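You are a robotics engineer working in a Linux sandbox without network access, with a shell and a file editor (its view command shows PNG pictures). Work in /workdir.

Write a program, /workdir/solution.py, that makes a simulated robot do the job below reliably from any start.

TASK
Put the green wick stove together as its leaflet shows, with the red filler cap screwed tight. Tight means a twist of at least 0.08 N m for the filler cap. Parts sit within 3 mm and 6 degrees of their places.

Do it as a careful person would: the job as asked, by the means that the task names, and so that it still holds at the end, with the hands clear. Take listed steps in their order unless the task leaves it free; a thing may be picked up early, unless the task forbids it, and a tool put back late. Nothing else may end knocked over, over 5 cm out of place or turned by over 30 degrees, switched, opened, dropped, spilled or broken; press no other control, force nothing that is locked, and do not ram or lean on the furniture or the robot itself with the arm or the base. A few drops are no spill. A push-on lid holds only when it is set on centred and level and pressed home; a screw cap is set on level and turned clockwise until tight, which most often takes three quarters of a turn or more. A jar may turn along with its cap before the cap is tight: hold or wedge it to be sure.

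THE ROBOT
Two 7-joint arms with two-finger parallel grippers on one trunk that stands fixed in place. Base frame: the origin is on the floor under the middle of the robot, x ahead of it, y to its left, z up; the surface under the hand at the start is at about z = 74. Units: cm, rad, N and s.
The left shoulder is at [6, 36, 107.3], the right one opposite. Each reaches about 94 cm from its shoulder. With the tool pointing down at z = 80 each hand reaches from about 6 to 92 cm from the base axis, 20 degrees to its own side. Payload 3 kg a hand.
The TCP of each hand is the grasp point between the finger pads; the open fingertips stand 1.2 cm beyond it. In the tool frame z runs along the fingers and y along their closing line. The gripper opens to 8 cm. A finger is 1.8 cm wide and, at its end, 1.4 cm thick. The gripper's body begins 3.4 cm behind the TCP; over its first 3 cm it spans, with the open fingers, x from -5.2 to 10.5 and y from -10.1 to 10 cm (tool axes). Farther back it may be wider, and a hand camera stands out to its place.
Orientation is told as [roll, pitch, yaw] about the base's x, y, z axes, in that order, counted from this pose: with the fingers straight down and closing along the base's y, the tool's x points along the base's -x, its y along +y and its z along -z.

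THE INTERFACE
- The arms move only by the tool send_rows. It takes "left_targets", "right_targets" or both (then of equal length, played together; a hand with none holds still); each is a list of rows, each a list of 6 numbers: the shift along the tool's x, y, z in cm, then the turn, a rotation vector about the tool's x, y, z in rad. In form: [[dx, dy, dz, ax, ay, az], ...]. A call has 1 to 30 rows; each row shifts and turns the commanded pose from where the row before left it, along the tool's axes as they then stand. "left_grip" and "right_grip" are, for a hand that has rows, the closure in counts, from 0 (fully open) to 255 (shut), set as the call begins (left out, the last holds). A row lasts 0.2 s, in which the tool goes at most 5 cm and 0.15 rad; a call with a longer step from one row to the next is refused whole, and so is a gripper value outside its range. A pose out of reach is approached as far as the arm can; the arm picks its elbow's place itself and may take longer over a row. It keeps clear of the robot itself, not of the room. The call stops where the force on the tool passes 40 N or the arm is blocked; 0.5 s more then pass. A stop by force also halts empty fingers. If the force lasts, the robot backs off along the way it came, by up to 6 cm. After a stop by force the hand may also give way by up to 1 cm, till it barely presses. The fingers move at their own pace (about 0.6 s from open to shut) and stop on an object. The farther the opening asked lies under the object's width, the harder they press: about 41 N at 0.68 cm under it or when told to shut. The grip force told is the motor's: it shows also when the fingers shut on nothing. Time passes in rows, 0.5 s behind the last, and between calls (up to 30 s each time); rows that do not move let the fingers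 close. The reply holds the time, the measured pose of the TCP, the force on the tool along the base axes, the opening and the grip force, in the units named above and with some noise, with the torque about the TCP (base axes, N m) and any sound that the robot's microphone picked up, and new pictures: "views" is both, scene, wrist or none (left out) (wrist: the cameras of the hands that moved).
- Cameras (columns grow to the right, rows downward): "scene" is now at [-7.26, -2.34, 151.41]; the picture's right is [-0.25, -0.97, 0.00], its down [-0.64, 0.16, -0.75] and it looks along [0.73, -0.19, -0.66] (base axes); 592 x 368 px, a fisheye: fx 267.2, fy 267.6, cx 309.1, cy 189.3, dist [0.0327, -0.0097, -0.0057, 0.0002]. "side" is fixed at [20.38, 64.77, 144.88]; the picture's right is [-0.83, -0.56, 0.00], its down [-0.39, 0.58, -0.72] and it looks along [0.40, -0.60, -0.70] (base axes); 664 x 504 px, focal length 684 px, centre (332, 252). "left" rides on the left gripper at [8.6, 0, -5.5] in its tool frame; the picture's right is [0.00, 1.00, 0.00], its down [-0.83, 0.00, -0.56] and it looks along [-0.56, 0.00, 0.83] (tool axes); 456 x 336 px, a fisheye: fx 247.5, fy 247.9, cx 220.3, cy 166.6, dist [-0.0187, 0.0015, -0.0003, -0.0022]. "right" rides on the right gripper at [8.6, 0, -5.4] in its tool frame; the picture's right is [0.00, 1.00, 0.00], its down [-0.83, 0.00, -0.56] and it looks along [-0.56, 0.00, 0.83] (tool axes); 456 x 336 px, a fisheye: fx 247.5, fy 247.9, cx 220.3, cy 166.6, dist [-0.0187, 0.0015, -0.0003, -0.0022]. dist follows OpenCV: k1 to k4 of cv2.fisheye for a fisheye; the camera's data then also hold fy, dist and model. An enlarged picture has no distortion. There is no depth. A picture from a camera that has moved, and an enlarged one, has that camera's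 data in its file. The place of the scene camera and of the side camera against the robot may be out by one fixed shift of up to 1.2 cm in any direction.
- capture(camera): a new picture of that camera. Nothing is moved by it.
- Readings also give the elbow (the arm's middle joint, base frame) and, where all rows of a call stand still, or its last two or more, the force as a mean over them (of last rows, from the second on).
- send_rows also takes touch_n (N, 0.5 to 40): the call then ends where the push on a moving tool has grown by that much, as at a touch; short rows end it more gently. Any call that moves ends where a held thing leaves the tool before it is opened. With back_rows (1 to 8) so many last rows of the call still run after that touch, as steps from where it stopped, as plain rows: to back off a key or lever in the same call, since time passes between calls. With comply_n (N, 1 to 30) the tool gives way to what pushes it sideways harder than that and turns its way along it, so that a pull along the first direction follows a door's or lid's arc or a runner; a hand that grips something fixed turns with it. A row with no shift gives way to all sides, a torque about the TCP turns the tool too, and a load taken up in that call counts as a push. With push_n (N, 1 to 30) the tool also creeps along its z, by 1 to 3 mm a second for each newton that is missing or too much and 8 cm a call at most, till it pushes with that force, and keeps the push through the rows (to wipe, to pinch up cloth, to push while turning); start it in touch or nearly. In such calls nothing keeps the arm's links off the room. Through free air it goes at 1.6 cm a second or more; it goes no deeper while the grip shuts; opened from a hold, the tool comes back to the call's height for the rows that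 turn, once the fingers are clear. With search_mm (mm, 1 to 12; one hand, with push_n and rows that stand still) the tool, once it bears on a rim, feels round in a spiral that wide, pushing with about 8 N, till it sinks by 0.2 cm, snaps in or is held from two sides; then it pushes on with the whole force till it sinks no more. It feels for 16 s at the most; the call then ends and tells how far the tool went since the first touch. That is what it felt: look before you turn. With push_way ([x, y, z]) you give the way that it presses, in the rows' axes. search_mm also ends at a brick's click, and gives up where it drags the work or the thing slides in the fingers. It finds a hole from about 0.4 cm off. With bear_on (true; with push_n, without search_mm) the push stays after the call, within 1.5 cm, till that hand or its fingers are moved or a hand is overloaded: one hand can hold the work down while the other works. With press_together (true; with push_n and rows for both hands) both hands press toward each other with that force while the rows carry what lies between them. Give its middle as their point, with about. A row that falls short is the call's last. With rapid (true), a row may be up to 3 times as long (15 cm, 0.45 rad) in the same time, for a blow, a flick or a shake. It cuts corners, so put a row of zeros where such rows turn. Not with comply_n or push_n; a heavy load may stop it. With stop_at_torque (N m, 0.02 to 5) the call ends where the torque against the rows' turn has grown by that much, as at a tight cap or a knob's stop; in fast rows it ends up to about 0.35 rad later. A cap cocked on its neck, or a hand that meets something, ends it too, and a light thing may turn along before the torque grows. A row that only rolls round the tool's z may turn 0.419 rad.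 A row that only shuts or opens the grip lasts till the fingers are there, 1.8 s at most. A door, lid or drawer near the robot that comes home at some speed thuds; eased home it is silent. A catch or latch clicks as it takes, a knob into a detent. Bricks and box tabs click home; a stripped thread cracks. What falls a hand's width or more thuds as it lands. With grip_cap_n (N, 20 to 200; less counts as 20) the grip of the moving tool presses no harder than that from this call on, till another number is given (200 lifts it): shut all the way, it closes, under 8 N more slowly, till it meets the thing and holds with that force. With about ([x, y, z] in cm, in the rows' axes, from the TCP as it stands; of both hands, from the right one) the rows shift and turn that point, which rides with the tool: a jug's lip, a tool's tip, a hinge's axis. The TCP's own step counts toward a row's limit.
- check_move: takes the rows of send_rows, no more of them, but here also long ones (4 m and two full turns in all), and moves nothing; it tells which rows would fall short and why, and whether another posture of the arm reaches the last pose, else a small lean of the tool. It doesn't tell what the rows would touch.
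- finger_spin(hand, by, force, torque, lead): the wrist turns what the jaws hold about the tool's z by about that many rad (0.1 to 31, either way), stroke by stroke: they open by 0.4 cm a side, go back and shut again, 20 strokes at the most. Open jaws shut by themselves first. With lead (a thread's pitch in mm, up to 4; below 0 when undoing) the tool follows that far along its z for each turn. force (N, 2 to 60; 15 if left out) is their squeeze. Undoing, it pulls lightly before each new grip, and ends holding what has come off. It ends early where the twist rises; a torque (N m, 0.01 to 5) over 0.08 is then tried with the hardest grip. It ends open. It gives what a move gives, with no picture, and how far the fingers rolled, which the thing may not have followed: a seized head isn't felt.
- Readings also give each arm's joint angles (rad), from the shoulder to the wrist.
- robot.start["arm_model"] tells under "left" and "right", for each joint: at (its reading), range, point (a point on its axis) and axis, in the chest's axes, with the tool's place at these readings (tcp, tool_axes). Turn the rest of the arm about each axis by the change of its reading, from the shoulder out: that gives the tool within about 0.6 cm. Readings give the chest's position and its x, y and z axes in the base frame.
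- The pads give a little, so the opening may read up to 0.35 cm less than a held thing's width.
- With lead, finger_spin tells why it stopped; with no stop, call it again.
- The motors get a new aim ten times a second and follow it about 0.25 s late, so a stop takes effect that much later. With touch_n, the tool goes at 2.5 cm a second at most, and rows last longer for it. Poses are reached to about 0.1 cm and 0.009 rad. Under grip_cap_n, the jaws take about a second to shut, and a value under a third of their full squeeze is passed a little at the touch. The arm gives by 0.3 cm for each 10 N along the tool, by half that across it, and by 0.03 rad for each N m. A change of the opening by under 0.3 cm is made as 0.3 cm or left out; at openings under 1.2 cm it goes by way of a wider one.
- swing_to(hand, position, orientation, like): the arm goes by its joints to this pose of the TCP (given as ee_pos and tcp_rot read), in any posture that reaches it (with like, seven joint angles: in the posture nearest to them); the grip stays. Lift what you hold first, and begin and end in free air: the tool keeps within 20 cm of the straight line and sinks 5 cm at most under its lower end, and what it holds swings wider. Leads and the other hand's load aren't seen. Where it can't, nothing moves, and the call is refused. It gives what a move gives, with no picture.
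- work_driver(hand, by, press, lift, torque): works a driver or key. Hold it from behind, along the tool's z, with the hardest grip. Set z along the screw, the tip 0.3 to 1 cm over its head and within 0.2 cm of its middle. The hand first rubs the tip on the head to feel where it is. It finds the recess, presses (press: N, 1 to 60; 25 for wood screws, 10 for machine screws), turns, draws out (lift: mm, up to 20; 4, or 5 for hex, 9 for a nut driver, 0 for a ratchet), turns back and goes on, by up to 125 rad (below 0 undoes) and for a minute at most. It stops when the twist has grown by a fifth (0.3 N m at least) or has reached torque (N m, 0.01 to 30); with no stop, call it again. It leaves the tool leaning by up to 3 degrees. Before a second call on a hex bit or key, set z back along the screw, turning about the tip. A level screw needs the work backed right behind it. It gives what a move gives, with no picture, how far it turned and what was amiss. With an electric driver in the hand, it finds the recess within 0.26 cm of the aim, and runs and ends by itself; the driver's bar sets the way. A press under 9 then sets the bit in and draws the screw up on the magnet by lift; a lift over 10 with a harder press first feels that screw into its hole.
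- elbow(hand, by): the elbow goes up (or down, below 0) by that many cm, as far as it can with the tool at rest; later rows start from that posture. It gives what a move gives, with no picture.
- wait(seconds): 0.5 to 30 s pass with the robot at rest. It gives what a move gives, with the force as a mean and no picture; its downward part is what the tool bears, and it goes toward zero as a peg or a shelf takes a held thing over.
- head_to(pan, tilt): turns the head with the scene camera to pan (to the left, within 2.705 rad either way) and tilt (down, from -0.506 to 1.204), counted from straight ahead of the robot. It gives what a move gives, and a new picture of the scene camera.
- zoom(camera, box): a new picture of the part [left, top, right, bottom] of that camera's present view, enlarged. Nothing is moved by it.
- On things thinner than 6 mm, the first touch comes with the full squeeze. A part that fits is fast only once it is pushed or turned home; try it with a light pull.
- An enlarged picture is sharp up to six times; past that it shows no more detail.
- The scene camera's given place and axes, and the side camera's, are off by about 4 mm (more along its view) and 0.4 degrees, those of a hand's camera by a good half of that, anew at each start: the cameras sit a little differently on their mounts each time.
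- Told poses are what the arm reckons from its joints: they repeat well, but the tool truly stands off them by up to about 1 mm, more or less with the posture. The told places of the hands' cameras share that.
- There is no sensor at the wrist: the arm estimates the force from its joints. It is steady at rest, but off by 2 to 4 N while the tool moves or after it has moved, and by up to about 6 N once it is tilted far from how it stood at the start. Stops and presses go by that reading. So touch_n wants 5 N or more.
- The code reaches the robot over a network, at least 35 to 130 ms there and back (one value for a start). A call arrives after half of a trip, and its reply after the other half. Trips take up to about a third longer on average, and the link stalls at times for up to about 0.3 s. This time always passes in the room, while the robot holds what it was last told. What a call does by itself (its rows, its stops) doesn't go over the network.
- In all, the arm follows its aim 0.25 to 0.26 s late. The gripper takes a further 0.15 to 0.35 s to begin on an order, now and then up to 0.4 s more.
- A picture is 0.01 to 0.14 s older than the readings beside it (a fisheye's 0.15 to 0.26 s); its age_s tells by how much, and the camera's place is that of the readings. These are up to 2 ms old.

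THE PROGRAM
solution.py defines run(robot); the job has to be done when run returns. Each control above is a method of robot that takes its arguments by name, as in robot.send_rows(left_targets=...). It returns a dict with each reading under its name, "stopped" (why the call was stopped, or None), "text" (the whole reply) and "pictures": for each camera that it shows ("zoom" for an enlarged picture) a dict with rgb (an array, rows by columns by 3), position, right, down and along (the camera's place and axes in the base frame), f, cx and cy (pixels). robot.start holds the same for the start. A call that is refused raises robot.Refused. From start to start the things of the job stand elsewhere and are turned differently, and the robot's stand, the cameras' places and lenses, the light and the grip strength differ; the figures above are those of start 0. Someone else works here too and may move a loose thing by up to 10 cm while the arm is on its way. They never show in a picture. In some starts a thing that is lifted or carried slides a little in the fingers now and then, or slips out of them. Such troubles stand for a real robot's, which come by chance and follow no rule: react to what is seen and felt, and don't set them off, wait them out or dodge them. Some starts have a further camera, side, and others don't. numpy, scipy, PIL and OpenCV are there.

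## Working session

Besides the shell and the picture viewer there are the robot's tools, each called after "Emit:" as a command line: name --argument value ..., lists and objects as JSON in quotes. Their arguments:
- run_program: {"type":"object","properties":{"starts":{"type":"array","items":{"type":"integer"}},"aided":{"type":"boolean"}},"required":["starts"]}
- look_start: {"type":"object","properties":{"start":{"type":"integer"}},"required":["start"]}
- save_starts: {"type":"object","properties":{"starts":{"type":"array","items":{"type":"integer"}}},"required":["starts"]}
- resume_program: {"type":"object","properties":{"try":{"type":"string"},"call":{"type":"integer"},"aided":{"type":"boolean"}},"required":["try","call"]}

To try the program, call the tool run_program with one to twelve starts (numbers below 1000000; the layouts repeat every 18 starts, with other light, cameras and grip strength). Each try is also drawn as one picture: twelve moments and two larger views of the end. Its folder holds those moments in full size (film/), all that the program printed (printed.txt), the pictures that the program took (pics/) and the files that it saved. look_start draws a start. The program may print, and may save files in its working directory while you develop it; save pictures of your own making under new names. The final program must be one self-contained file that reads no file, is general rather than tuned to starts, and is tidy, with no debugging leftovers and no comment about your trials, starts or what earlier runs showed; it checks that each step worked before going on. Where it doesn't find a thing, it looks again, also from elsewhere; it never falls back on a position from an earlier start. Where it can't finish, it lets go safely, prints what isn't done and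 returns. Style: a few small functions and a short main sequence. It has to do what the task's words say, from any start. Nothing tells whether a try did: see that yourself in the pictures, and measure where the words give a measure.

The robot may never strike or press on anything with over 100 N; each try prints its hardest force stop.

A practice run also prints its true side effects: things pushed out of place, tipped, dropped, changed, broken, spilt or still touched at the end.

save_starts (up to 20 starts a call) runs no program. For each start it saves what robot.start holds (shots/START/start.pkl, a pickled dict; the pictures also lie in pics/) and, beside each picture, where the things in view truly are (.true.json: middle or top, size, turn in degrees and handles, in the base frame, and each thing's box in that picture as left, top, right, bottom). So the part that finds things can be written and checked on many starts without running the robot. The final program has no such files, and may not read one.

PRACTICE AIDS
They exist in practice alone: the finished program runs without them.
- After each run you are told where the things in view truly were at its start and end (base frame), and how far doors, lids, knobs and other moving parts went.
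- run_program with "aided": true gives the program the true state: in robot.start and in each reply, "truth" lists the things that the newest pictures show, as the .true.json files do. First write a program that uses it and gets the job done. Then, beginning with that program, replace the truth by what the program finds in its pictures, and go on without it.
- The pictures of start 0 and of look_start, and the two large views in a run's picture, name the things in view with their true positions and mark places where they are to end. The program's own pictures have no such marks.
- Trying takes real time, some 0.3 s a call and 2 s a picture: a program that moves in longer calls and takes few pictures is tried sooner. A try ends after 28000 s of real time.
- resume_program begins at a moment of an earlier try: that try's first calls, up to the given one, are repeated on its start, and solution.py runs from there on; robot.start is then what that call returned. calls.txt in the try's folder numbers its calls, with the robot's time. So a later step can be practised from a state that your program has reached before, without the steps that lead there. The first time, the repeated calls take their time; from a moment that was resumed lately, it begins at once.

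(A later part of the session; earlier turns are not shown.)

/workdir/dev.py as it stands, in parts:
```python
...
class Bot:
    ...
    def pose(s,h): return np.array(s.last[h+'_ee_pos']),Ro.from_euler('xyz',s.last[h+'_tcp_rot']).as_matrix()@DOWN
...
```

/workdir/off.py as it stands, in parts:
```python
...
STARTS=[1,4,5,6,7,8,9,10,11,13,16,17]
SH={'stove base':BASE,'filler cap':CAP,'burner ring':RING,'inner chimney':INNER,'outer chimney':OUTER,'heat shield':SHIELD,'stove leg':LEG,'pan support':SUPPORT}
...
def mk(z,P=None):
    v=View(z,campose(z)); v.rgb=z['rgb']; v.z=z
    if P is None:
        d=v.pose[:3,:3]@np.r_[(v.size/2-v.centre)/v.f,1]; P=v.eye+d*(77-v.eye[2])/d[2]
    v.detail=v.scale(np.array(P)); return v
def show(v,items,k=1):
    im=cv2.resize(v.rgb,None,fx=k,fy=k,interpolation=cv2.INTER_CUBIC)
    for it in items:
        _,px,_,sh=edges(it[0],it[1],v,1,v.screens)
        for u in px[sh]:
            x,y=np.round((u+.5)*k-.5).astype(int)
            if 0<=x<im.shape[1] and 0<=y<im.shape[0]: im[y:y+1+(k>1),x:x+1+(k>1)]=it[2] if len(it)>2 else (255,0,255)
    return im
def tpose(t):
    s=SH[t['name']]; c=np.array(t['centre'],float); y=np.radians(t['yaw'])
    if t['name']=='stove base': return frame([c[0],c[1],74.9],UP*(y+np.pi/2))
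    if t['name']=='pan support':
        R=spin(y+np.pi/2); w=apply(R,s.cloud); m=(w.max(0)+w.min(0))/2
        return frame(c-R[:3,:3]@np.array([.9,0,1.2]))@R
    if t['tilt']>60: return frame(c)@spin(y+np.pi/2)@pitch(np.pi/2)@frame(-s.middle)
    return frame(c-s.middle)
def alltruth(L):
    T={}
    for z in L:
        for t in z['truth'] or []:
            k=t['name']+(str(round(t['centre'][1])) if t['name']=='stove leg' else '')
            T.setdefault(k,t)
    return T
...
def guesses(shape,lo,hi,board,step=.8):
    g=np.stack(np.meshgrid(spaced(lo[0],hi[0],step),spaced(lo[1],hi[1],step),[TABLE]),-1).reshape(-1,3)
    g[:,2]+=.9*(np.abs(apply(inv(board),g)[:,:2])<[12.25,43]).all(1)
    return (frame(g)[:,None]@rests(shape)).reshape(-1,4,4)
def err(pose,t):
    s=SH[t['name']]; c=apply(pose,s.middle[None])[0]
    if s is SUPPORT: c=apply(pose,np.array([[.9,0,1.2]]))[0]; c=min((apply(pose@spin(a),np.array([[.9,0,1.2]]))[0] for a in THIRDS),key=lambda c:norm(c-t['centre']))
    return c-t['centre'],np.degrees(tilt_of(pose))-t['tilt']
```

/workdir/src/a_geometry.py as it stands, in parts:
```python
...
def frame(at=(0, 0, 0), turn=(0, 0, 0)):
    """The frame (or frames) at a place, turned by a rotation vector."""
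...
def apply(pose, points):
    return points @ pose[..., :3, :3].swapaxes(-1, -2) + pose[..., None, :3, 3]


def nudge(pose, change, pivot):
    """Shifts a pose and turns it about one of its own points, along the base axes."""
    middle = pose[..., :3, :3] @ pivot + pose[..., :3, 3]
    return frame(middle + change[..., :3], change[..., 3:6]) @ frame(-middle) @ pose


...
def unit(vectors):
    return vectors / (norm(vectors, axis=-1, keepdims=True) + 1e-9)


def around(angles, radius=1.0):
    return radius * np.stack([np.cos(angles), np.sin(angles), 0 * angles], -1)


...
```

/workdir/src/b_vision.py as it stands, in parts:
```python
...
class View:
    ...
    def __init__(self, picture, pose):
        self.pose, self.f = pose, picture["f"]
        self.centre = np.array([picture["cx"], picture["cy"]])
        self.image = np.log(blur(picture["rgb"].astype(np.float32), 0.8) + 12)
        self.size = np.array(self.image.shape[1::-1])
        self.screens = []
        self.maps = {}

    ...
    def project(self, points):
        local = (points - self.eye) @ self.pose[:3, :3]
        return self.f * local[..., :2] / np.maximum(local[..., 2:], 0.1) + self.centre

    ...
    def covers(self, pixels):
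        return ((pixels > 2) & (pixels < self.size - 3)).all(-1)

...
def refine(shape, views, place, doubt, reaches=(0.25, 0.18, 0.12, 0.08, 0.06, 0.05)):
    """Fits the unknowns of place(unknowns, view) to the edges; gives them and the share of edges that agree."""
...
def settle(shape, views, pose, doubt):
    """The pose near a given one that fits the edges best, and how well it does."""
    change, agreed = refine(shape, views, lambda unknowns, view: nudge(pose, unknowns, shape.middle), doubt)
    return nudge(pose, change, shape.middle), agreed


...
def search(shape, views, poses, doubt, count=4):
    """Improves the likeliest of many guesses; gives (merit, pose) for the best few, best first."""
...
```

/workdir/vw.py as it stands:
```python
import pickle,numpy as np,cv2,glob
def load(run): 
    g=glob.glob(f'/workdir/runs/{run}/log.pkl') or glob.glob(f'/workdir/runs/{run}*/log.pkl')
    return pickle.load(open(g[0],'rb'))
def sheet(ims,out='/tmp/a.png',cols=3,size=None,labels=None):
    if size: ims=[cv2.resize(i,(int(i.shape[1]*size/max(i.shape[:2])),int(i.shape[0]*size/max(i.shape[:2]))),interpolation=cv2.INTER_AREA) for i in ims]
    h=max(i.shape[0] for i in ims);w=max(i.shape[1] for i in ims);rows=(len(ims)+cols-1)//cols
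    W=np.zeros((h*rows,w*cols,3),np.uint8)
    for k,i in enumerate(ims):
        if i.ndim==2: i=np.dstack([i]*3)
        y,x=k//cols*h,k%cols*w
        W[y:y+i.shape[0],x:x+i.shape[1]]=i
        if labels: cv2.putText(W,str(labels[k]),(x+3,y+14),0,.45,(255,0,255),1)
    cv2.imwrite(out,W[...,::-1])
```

```bash
cd /workdir && cat >> off.py <<'EOF'
def calib(V,B,doubt=(.2,.2,.2,.005,.005,.005)):
    def place(x,v): return v.pose@inv(frame(x[:,6:9],x[:,9:]))@inv(v.pose)@nudge(B,x[:,:6],BASE.middle)
    x,q=refine(BASE,V,place,[2,2,.03,.002,.002,.2,*doubt],(.5,.35,.25,.18,.12,.08,.06,.05))
    return nudge(B,x[:6],BASE.middle),frame(x[6:9],x[9:]),q,x
def calibrated(s):
    L=load(f'010_start{s}'); T=alltruth(L); B=tpose(T['stove base']); D={}; info=[]
    for h in ('left','right'):
        V=[mk(z,B[:3,3]+5*UP) for z in L if z['cam']==h and z['tag']=='stove base']
        B2,D[h],q,x=calib(V,B); info.append((h,q,x,V,B2))
    def view(z,P):
        v=mk(z,P); v.pose=v.pose@D[z['cam']]; return v
    return L,T,B,view,info,D
EOF
cat > t2.py <<'EOF'
from off import *
import collections
fits=collections.defaultdict(list)
for s in STARTS:
    L,T,B,view,info,D=calibrated(s); out=[]
    for h,q,x,V,B2 in info:
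        print(s,h,f'{q:.2f}',x[:3],f'{np.degrees(x[5]):.2f}',x[6:9],np.degrees(x[9:]))
        for v in V: v.pose=v.pose@D[h]
        fits['stove base'].append((V,B2))
    for n in ('filler cap','burner ring','inner chimney','outer chimney','heat shield','pan support','stove leg'):
        Z=[z for z in L if z['tag'].startswith(n)]
        if not Z: continue
        sh=SH[n]; z=Z[-1]; v=mk(z); d=v.pose[:3,:3]@np.r_[(v.size/2-v.centre)/v.f,1]
        t=min((t for t in T.values() if t['name']==n),key=lambda t:norm(np.cross(unit(d),t['centre']-v.eye))); c=np.array(t['centre'])
        V=[view(z,c) for z in Z]; w=2.5 if sh is LEG else 5
        r=search(sh,V,guesses(sh,c-w,c+w,B,.5),[1,1,1,.3,.3,.3]); m,p=r[0]; e,a=err(p,t)
        out.append(f'{n[:3]} {m:.2f} {e} {a:.1f}')
        fits[n].append((V,p))
    print('    ',' | '.join(out),flush=True)
pickle.dump({n:[([(v.z,v.pose) for v in V],p) for V,p in F] for n,F in fits.items()},open('/tmp/fits.pkl','wb'))
ims=[show(F[k][0][-1],[(SH[n],F[k][1])]) for k in (0,5) for n,F in fits.items()]
sheet(ims,cols=4)
EOF
python t2.py
```

```text
1 left 0.65 [ 0.08 -0.01 -0.  ] -0.40 [ 0.15 -0.12 -0.27] [0.05 0.16 0.06]
1 right 0.76 [0.19 0.01 0.01] -0.48 [ 0.12 -0.05  0.27] [-0.15 -0.1  -0.12]
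     fil 0.68 [-0.26 -0.19  0.7 ] -7.2 | bur 0.82 [ 0.11 -0.07 -0.34] 4.0 | inn 0.93 [ 0.13  0.05 -0.17] 0.8 | out 0.86 [ 0.18 -0.08  0.06] -0.3 | hea 0.64 [ 0.08 -0.08  0.21] 0.2 | pan 0.73 [-0.01 -0.02  0.05] 0.1 | sto 0.73 [0.24 0.07 0.44] 1.2
4 left 0.57 [ 0.05  0.06 -0.  ] -0.34 [-0.05 -0.02 -0.15] [-0.03 -0.03  0.  ]
4 right 0.73 [ 0.   -0.04  0.01] -0.58 [0.07 0.18 0.54] [-0.   -0.01 -0.02]
     fil 1.04 [0.08 0.01 0.13] 0.5 | bur 0.84 [ 0.2   0.07 -0.53] 0.3 | inn 0.92 [-0.03 -0.13 -0.06] 0.6 | out 0.99 [ 0.03 -0.08  0.02] 0.4 | hea 0.62 [-0.01 -0.16  0.17] 0.3 | pan 0.71 [0.03 0.12 0.09] 0.3 | sto 0.62 [0.78 0.05 0.05] 7.0
5 left 0.53 [ 0.02 -0.14  0.  ] 0.16 [-0.16  0.09  0.17] [ 0.24 -0.11 -0.01]
5 right 0.65 [0.08 0.03 0.01] 0.23 [ 0.08 -0.21  0.13] [-0.05  0.06  0.02]
     fil 0.62 [ 0.26 -0.08 -0.36] 63.6 | bur 0.70 [ 0.06 -0.11 -0.61] 9.3 | inn 0.74 [ 0.14  0.11 -0.2 ] 0.2 | out 0.93 [0.1  0.07 0.01] 0.1 | hea 0.60 [0.07 0.06 0.18] 0.2 | pan 0.76 [-0.05 -0.15  0.09] 0.5 | sto 0.63 [0.87 0.2  0.29] 8.3
6 left 0.72 [ 0.09 -0.06 -0.01] 0.41 [ 0.03  0.21 -0.4 ] [-0.06  0.08  0.03]
6 right 0.67 [ 0.19  0.02 -0.  ] 0.27 [ 0.15  0.1  -0.15] [ 0.02  0.07 -0.01]
     fil 1.09 [ 0.05 -0.08  0.03] 1.4 | bur 0.82 [ 0.19 -0.08 -0.5 ] 1.1 | inn 0.81 [ 0.16  0.06 -0.12] 1.7 | out 0.81 [ 0.16 -0.03  0.07] -0.2 | hea 0.65 [ 0.14 -0.01  0.14] 0.5 | pan 0.73 [ 0.01 -0.09  0.19] 2.6 | sto 0.66 [ 0.12 -0.04  0.01] 0.6
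7 left 0.73 [-0.05  0.04  0.  ] -0.35 [-0.13  0.2   0.29] [0.13 0.13 0.13]
7 right 0.76 [-0.08 -0.05  0.  ] -0.27 [-0.07  0.26  0.42] [-0.1  -0.09 -0.04]
     fil 1.02 [-0.09  0.05  0.1 ] 1.9 | bur 0.89 [ 0.1   0.02 -0.48] 1.2 | inn 0.74 [ 0.05 -0.1  -0.1 ] -3.3 | out 0.94 [-0.01 -0.05 -0.19] 0.3 | hea 0.64 [-0.14 -0.07  0.14] 0.3 | pan 0.78 [-0.04  0.    0.09] 0.2 | sto 0.77 [-0.1  -0.1  -0.03] 0.3
8 left 0.57 [-0.04 -0.06 -0.01] -0.39 [ 0.04  0.08 -0.35] [-0.02 -0.01 -0.02]
8 right 0.74 [0.05 0.06 0.  ] -0.38 [0.01 0.01 0.06] [-0.28 -0.08 -0.06]
     fil 1.01 [ 0.01 -0.03  0.15] 0.4 | bur 0.91 [-0.03 -0.08  0.02] 2.2 | inn 0.87 [0.23 0.04 0.08] 0.4 | out 0.84 [ 0.16  0.17 -0.28] 0.1 | hea 0.58 [0.01 0.03 0.16] 0.3 | pan 0.74 [-0.02 -0.1   0.1 ] 0.3 | sto 0.72 [0.03 0.06 0.02] 0.1
9 left 0.78 [ 0.04  0.02 -0.01] 0.23 [ 0.05  0.01 -0.54] [-0.22 -0.01 -0.02]
9 right 0.67 [-0.15 -0.07 -0.  ] 0.06 [-0.02 -0.04 -0.13] [-0.03  0.1   0.09]
     fil 1.01 [-0.05  0.04  0.15] 1.1 | bur 0.92 [ 0.01  0.03 -0.05] 1.8 | inn 0.82 [-0.24  0.01 -0.19] 0.8 | out 0.94 [-0.25 -0.02  0.03] 0.2 | hea 0.59 [-0.28 -0.02  0.19] 0.2 | pan 0.82 [-0.04  0.06  0.07] 0.2 | sto 0.57 [0.72 0.2  0.08] 8.5
10 left 0.70 [-0.06  0.07 -0.  ] -0.13 [-0.05 -0.12 -0.1 ] [-0.27 -0.11 -0.06]
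10 right 0.69 [-0.06  0.03  0.  ] -0.09 [-0.27  0.04  0.04] [-0.21 -0.31 -0.11]
     fil 0.67 [-0.12  0.01  0.16] 75.7 | bur 0.86 [ 0.1   0.11 -0.45] 0.5 | inn 0.79 [ 0.06  0.1  -0.13] -3.8 | out 0.89 [-0.1  -0.01  0.09] 0.4 | hea 0.61 [-0.1  -0.02  0.19] 0.3 | pan 0.78 [-0.07 -0.01  0.11] 0.3 | sto 0.77 [-0.07 -0.02  0.03] 0.4
11 left 0.59 [-0.09  0.01 -0.  ] 0.38 [ 0.05 -0.01 -0.23] [ 0.06  0.   -0.04]
11 right 0.62 [ 0.01  0.   -0.01] 0.47 [ 0.14  0.07 -0.27] [-0.08  0.13  0.04]
     fil 0.72 [ 0.07  0.01 -0.38] 81.5 | bur 0.76 [ 0.05 -0.   -0.67] 3.8 | inn 0.75 [ 0.06  0.05 -0.2 ] 0.4 | out 0.94 [ 0.06 -0.03  0.12] 0.7 | hea 0.55 [ 0.02 -0.08  0.19] 0.4 | pan 0.78 [-0.13 -0.06  0.1 ] 0.3 | sto 0.68 [0.21 0.29 0.15] 3.1
13 left 0.58 [0.05 0.01 0.01] -0.84 [ 0.19 -0.07  0.22] [ 0.15  0.06 -0.02]
13 right 0.68 [-0.07  0.01 -0.  ] -0.34 [-0.02  0.03 -0.12] [ 0.09 -0.25 -0.15]
     fil 1.08 [-0.01 -0.04  0.15] 1.3 | bur 0.76 [ 0.22 -0.02 -0.6 ] 3.3 | inn 0.74 [-0.04  0.11 -0.21] 0.1 | out 0.79 [-0.11  0.02  0.06] 0.2 | hea 0.60 [-0.13  0.02  0.19] 0.2 | pan 0.80 [ 0.04 -0.05  0.12] 0.3 | sto 0.75 [-0.15 -0.03  0.07] 0.5
16 left 0.74 [-0.11  0.01  0.  ] 0.48 [-0.03 -0.08  0.09] [-0.31  0.07  0.07]
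16 right 0.74 [ 0.03 -0.15 -0.  ] 0.30 [-0.21 -0.11 -0.21] [ 0.08 -0.04  0.05]
     fil 1.07 [-0.22  0.03  0.16] 1.8 | bur 0.84 [-0.02 -0.03 -0.3 ] 3.7 | inn 0.90 [ 0.09 -0.04 -0.32] 0.3 | out 0.90 [ 0.08 -0.05 -0.1 ] 1.2 | hea 0.63 [ 0.06 -0.15  0.13] 0.5 | pan 0.77 [-0.22 -0.05  0.07] 0.2 | sto 0.72 [ 0.01 -0.14  0.08] 0.4
17 left 0.76 [-0.02 -0.01 -0.01] 0.16 [-0.02  0.28 -0.3 ] [ 0.04 -0.04 -0.04]
17 right 0.76 [ 0.07 -0.04 -0.  ] 0.28 [ 0.16  0.05 -0.02] [-0.16 -0.11 -0.13]
     fil 1.05 [-0.05  0.01  0.1 ] 0.1 | bur 0.75 [ 0.24  0.17 -1.72] 11.6 | inn 0.85 [ 0.09  0.05 -0.09] 1.8 | out 1.03 [0.09 0.02 0.04] 0.3 | hea 0.63 [ 0.06 -0.08  0.19] 0.2 | pan 0.80 [-0.03 -0.02  0.03] 0.4 | sto 0.60 [0.87 0.4  0.09] 8.0
```

View /tmp/a.png

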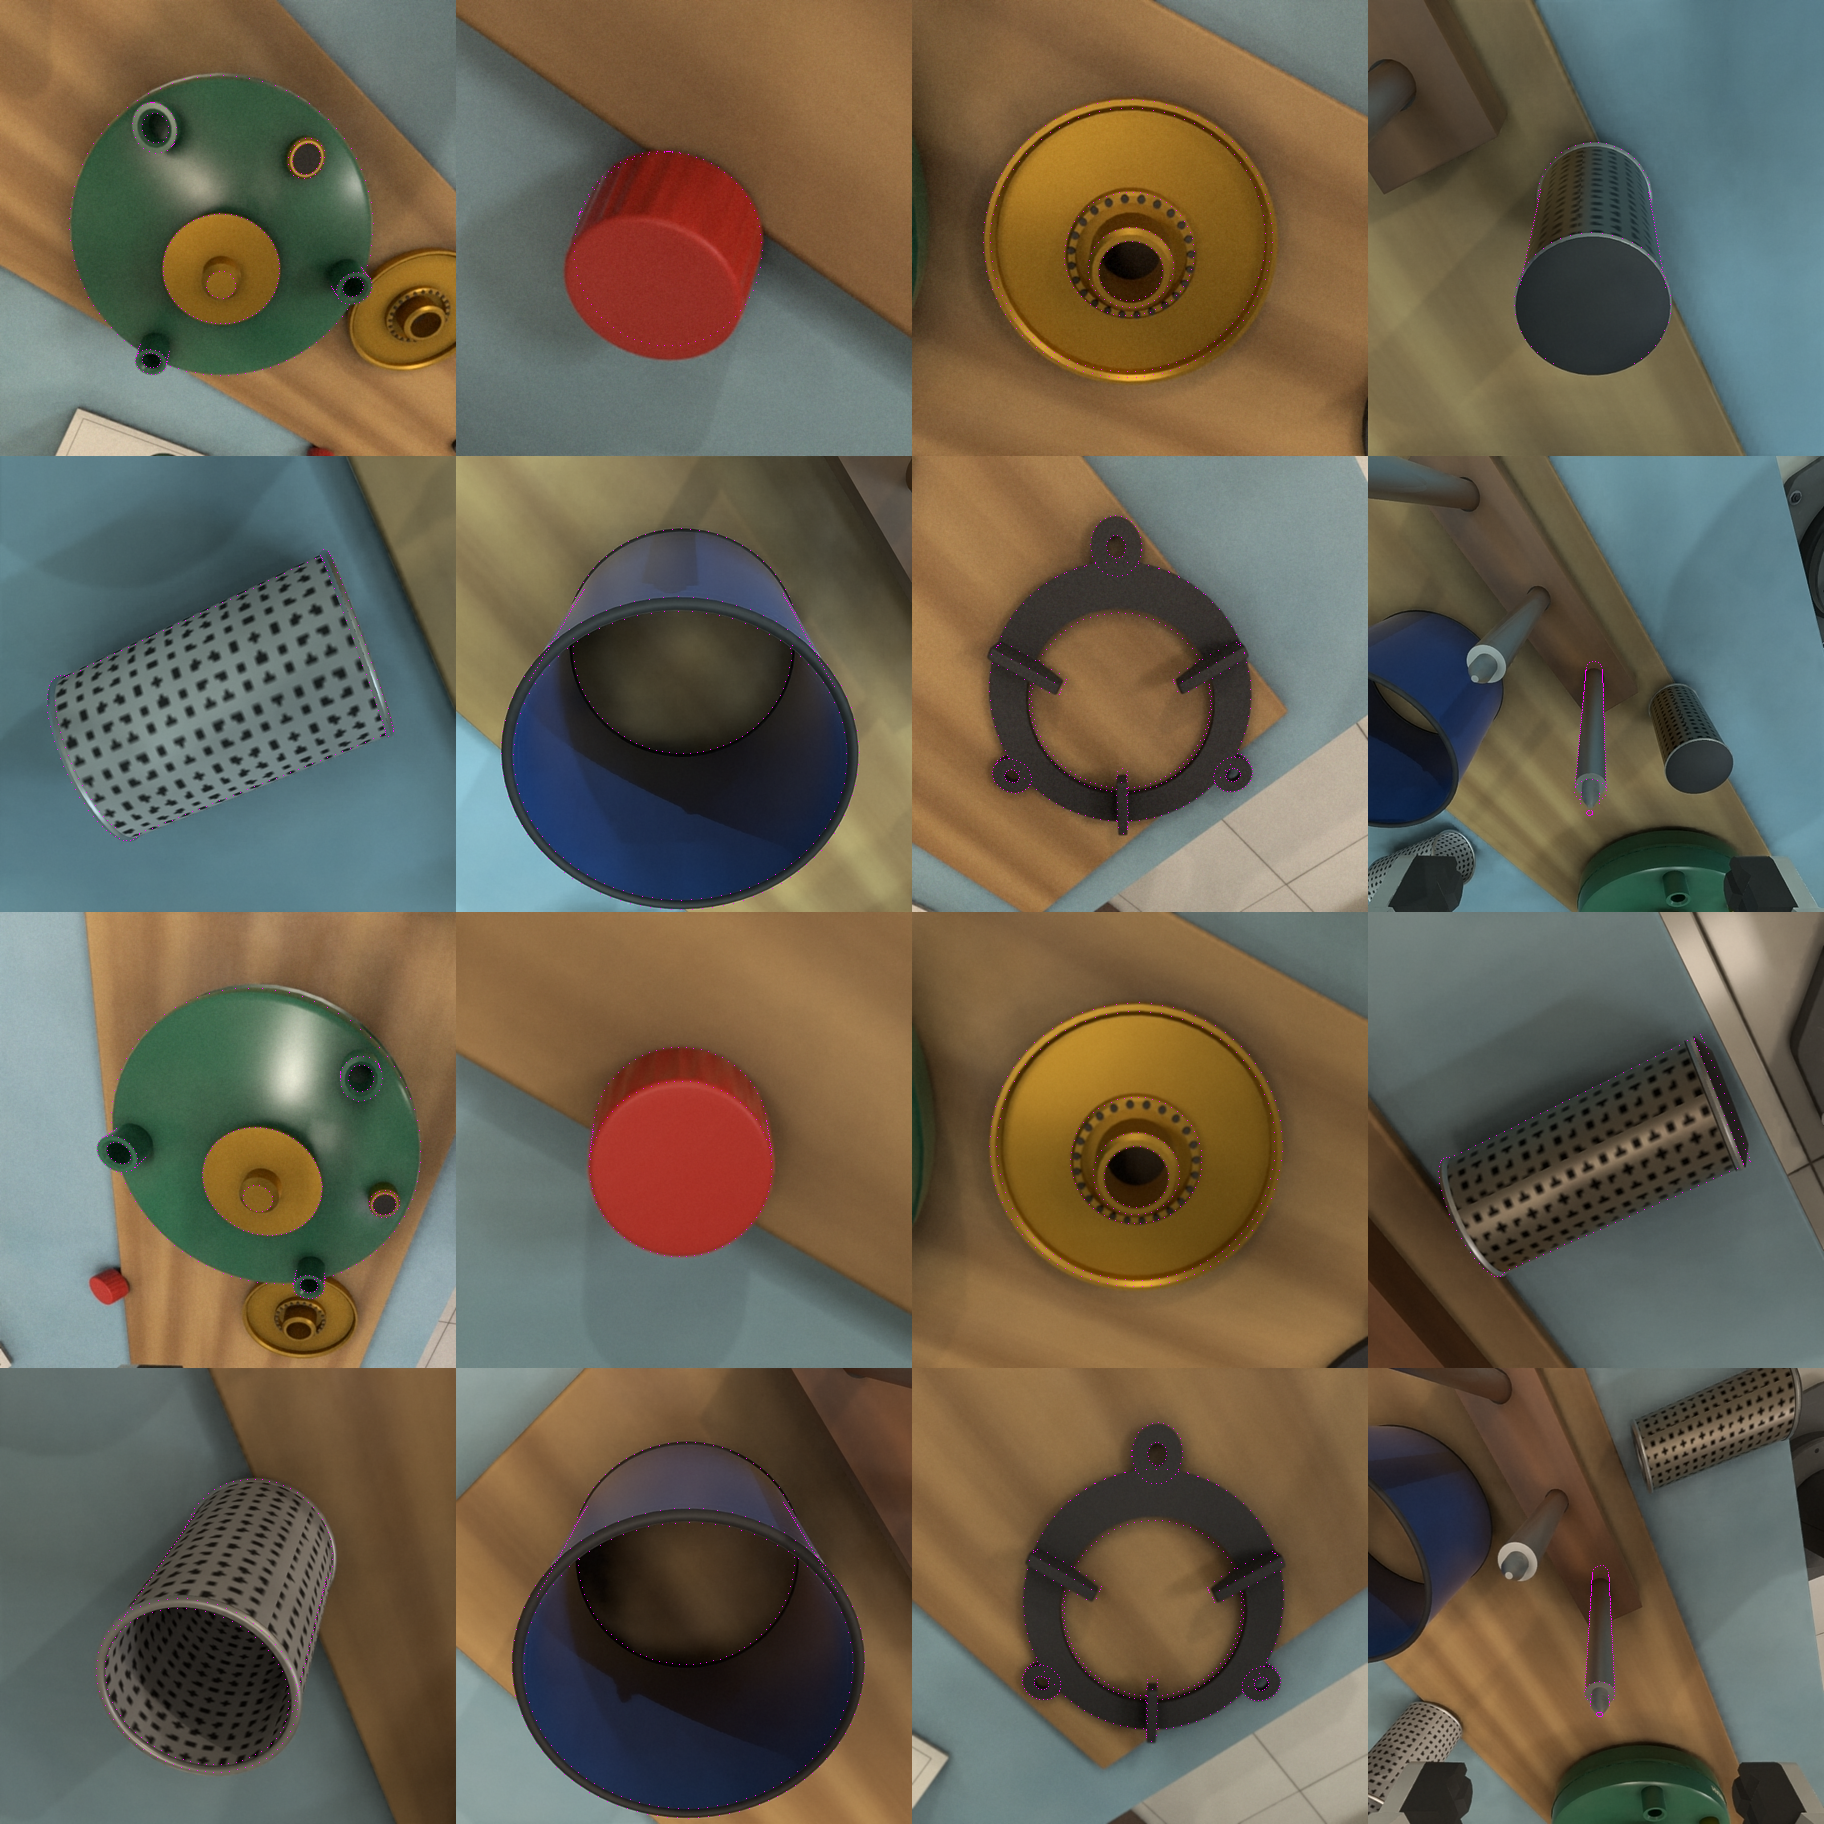

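```bash
cd /workdir && cat > t3.py <<'EOF'
from off import *
ims=[]
R={'burner ring':((0.8,6),(0,2.8)),'inner chimney':((1,2.6),(7.4,9)),'outer chimney':((2.2,3.3),(8.5,9.7)),'heat shield':((4.3,5.4),(9.7,10.9)),'filler cap':((1,1.9),(1.1,2.1)),'stove base':((0.3,4),(6.4,9.3))}
maps={n:0 for n in R}
for s in STARTS:
    L,T,B,view,info,D=calibrated(s)
    for n,((r0,r1),(z0,z1)) in R.items():
        t=T.get(n)
        if not t or t['tilt']>0: continue
        c=np.array(t['centre']); sh=SH[n]
        V=[view(z,c) for z in L if z['cam']!='scene' and (z['tag']==n or z['tag']=='stove base')]
        p,q=settle(sh,[v for v in V if v.z['tag']==n],tpose(t),[.3,.3,.001,1e-4,1e-4,1e-2])
        k=(r1-r0)/200 if n=='burner ring' or n=='stove base' else (r1-r0)/60
        rs=np.arange(r0,r1,k); zs=np.arange(z1,z0,-k); a=np.linspace(0,6.283,48,endpoint=False)
        P=rs[None,:,None,None]*around(a)+zs[:,None,None,None]*UP
        for v in V:
            if not v.covers(v.project(c)): continue
            u=v.project(apply(p,P)); tt=unit(v.project(apply(p,P+.01*around(a+np.pi/2)))-u); nn=tt[...,::-1]*[1,-1]
            f=lambda w:cv2.remap(v.image,w.reshape(len(zs),-1,2).astype(np.float32),None,cv2.INTER_LINEAR,borderMode=cv2.BORDER_REPLICATE).reshape(*u.shape[:-1],3)
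            maps[n]=maps[n]+np.tanh(norm(f(u+.5*nn)-f(u-.5*nn),axis=-1)/.1).mean(-1)
from scipy.ndimage import maximum_filter
for n,M in maps.items():
    (r0,r1),(z0,z1)=R[n]; k=(r1-r0)/200 if n=='burner ring' or n=='stove base' else (r1-r0)/60
    j,i=np.nonzero(M==maximum_filter(M,5)); o=np.argsort(-M[j,i])[:12]
    print(n,[(round(r0+i[q]*k,2),round(z1-j[q]*k,2),round(M[j[q],i[q]]/M.max(),2)) for q in o].__repr__().replace('np.float64','').replace('np.float32',''))
    im=cv2.resize((255*(M-M.min())/np.ptp(M)).astype(np.uint8),None,fx=600/M.shape[1],fy=600/M.shape[1],interpolation=cv2.INTER_CUBIC); ims.append(im[:660])
sheet(ims,cols=3,labels=[f'{n} {R[n]}' for n in R])
EOF
python t3.py
```

```text
burner ring [((1.16), (2.44), (1.0)), ((1.58), (2.15), (0.94)), ((2.1), (1.19), (0.92)), ((2.49), (1.06), (0.91)), ((2.46), (0.95), (0.91)), ((1.45), (1.89), (0.89)), ((5.06), (0.59), (0.89)), ((5.14), (0.38), (0.89)), ((5.09), (1.01), (0.89)), ((5.12), (0.93), (0.88)), ((5.51), (1.08), (0.88)), ((5.25), (0.69), (0.88))]
inner chimney [((1.96), (8.28), (1.0)), ((2.01), (8.12), (0.97)), ((2.57), (8.71), (0.29)), ((1.37), (7.43), (0.26)), ((1.21), (7.43), (0.25)), ((1.05), (8.52), (0.17)), ((1.13), (8.44), (0.17)), ((1.05), (8.41), (0.17)), ((1.0), (8.04), (0.17)), ((1.0), (8.31), (0.17)), ((1.0), (8.79), (0.17))]
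outer chimney [((2.64), (9.09), (1.0)), ((2.64), (9.17), (1.0)), ((2.86), (9.08), (0.9)), ((2.48), (8.6), (0.87)), ((2.4), (9.48), (0.79)), ((2.31), (9.7), (0.77)), ((2.27), (9.44), (0.72)), ((2.2), (9.28), (0.68))]
heat shield [((4.96), (10.17), (1.0)), ((4.98), (10.3), (1.0)), ((4.96), (10.24), (0.99)), ((4.94), (10.02), (0.99)), ((4.81), (10.55), (0.97)), ((4.78), (10.37), (0.96)), ((4.32), (9.87), (0.29)), ((4.3), (9.95), (0.29)), ((5.35), (10.46), (0.17))]
filler cap [((1.44), (1.66), (1.0))]
stove base [((3.44), (7.21), (1.0)), ((0.8), (8.84), (0.9)), ((1.1), (8.38), (0.83)), ((1.21), (7.75), (0.75)), ((0.34), (6.41), (0.44)), ((0.6), (6.41), (0.39)), ((0.3), (8.39), (0.1)), ((0.37), (8.62), (0.1)), ((2.28), (7.21), (0.1)), ((2.41), (6.97), (0.1)), ((2.06), (7.86), (0.1)), ((2.52), (6.73), (0.1))]
```

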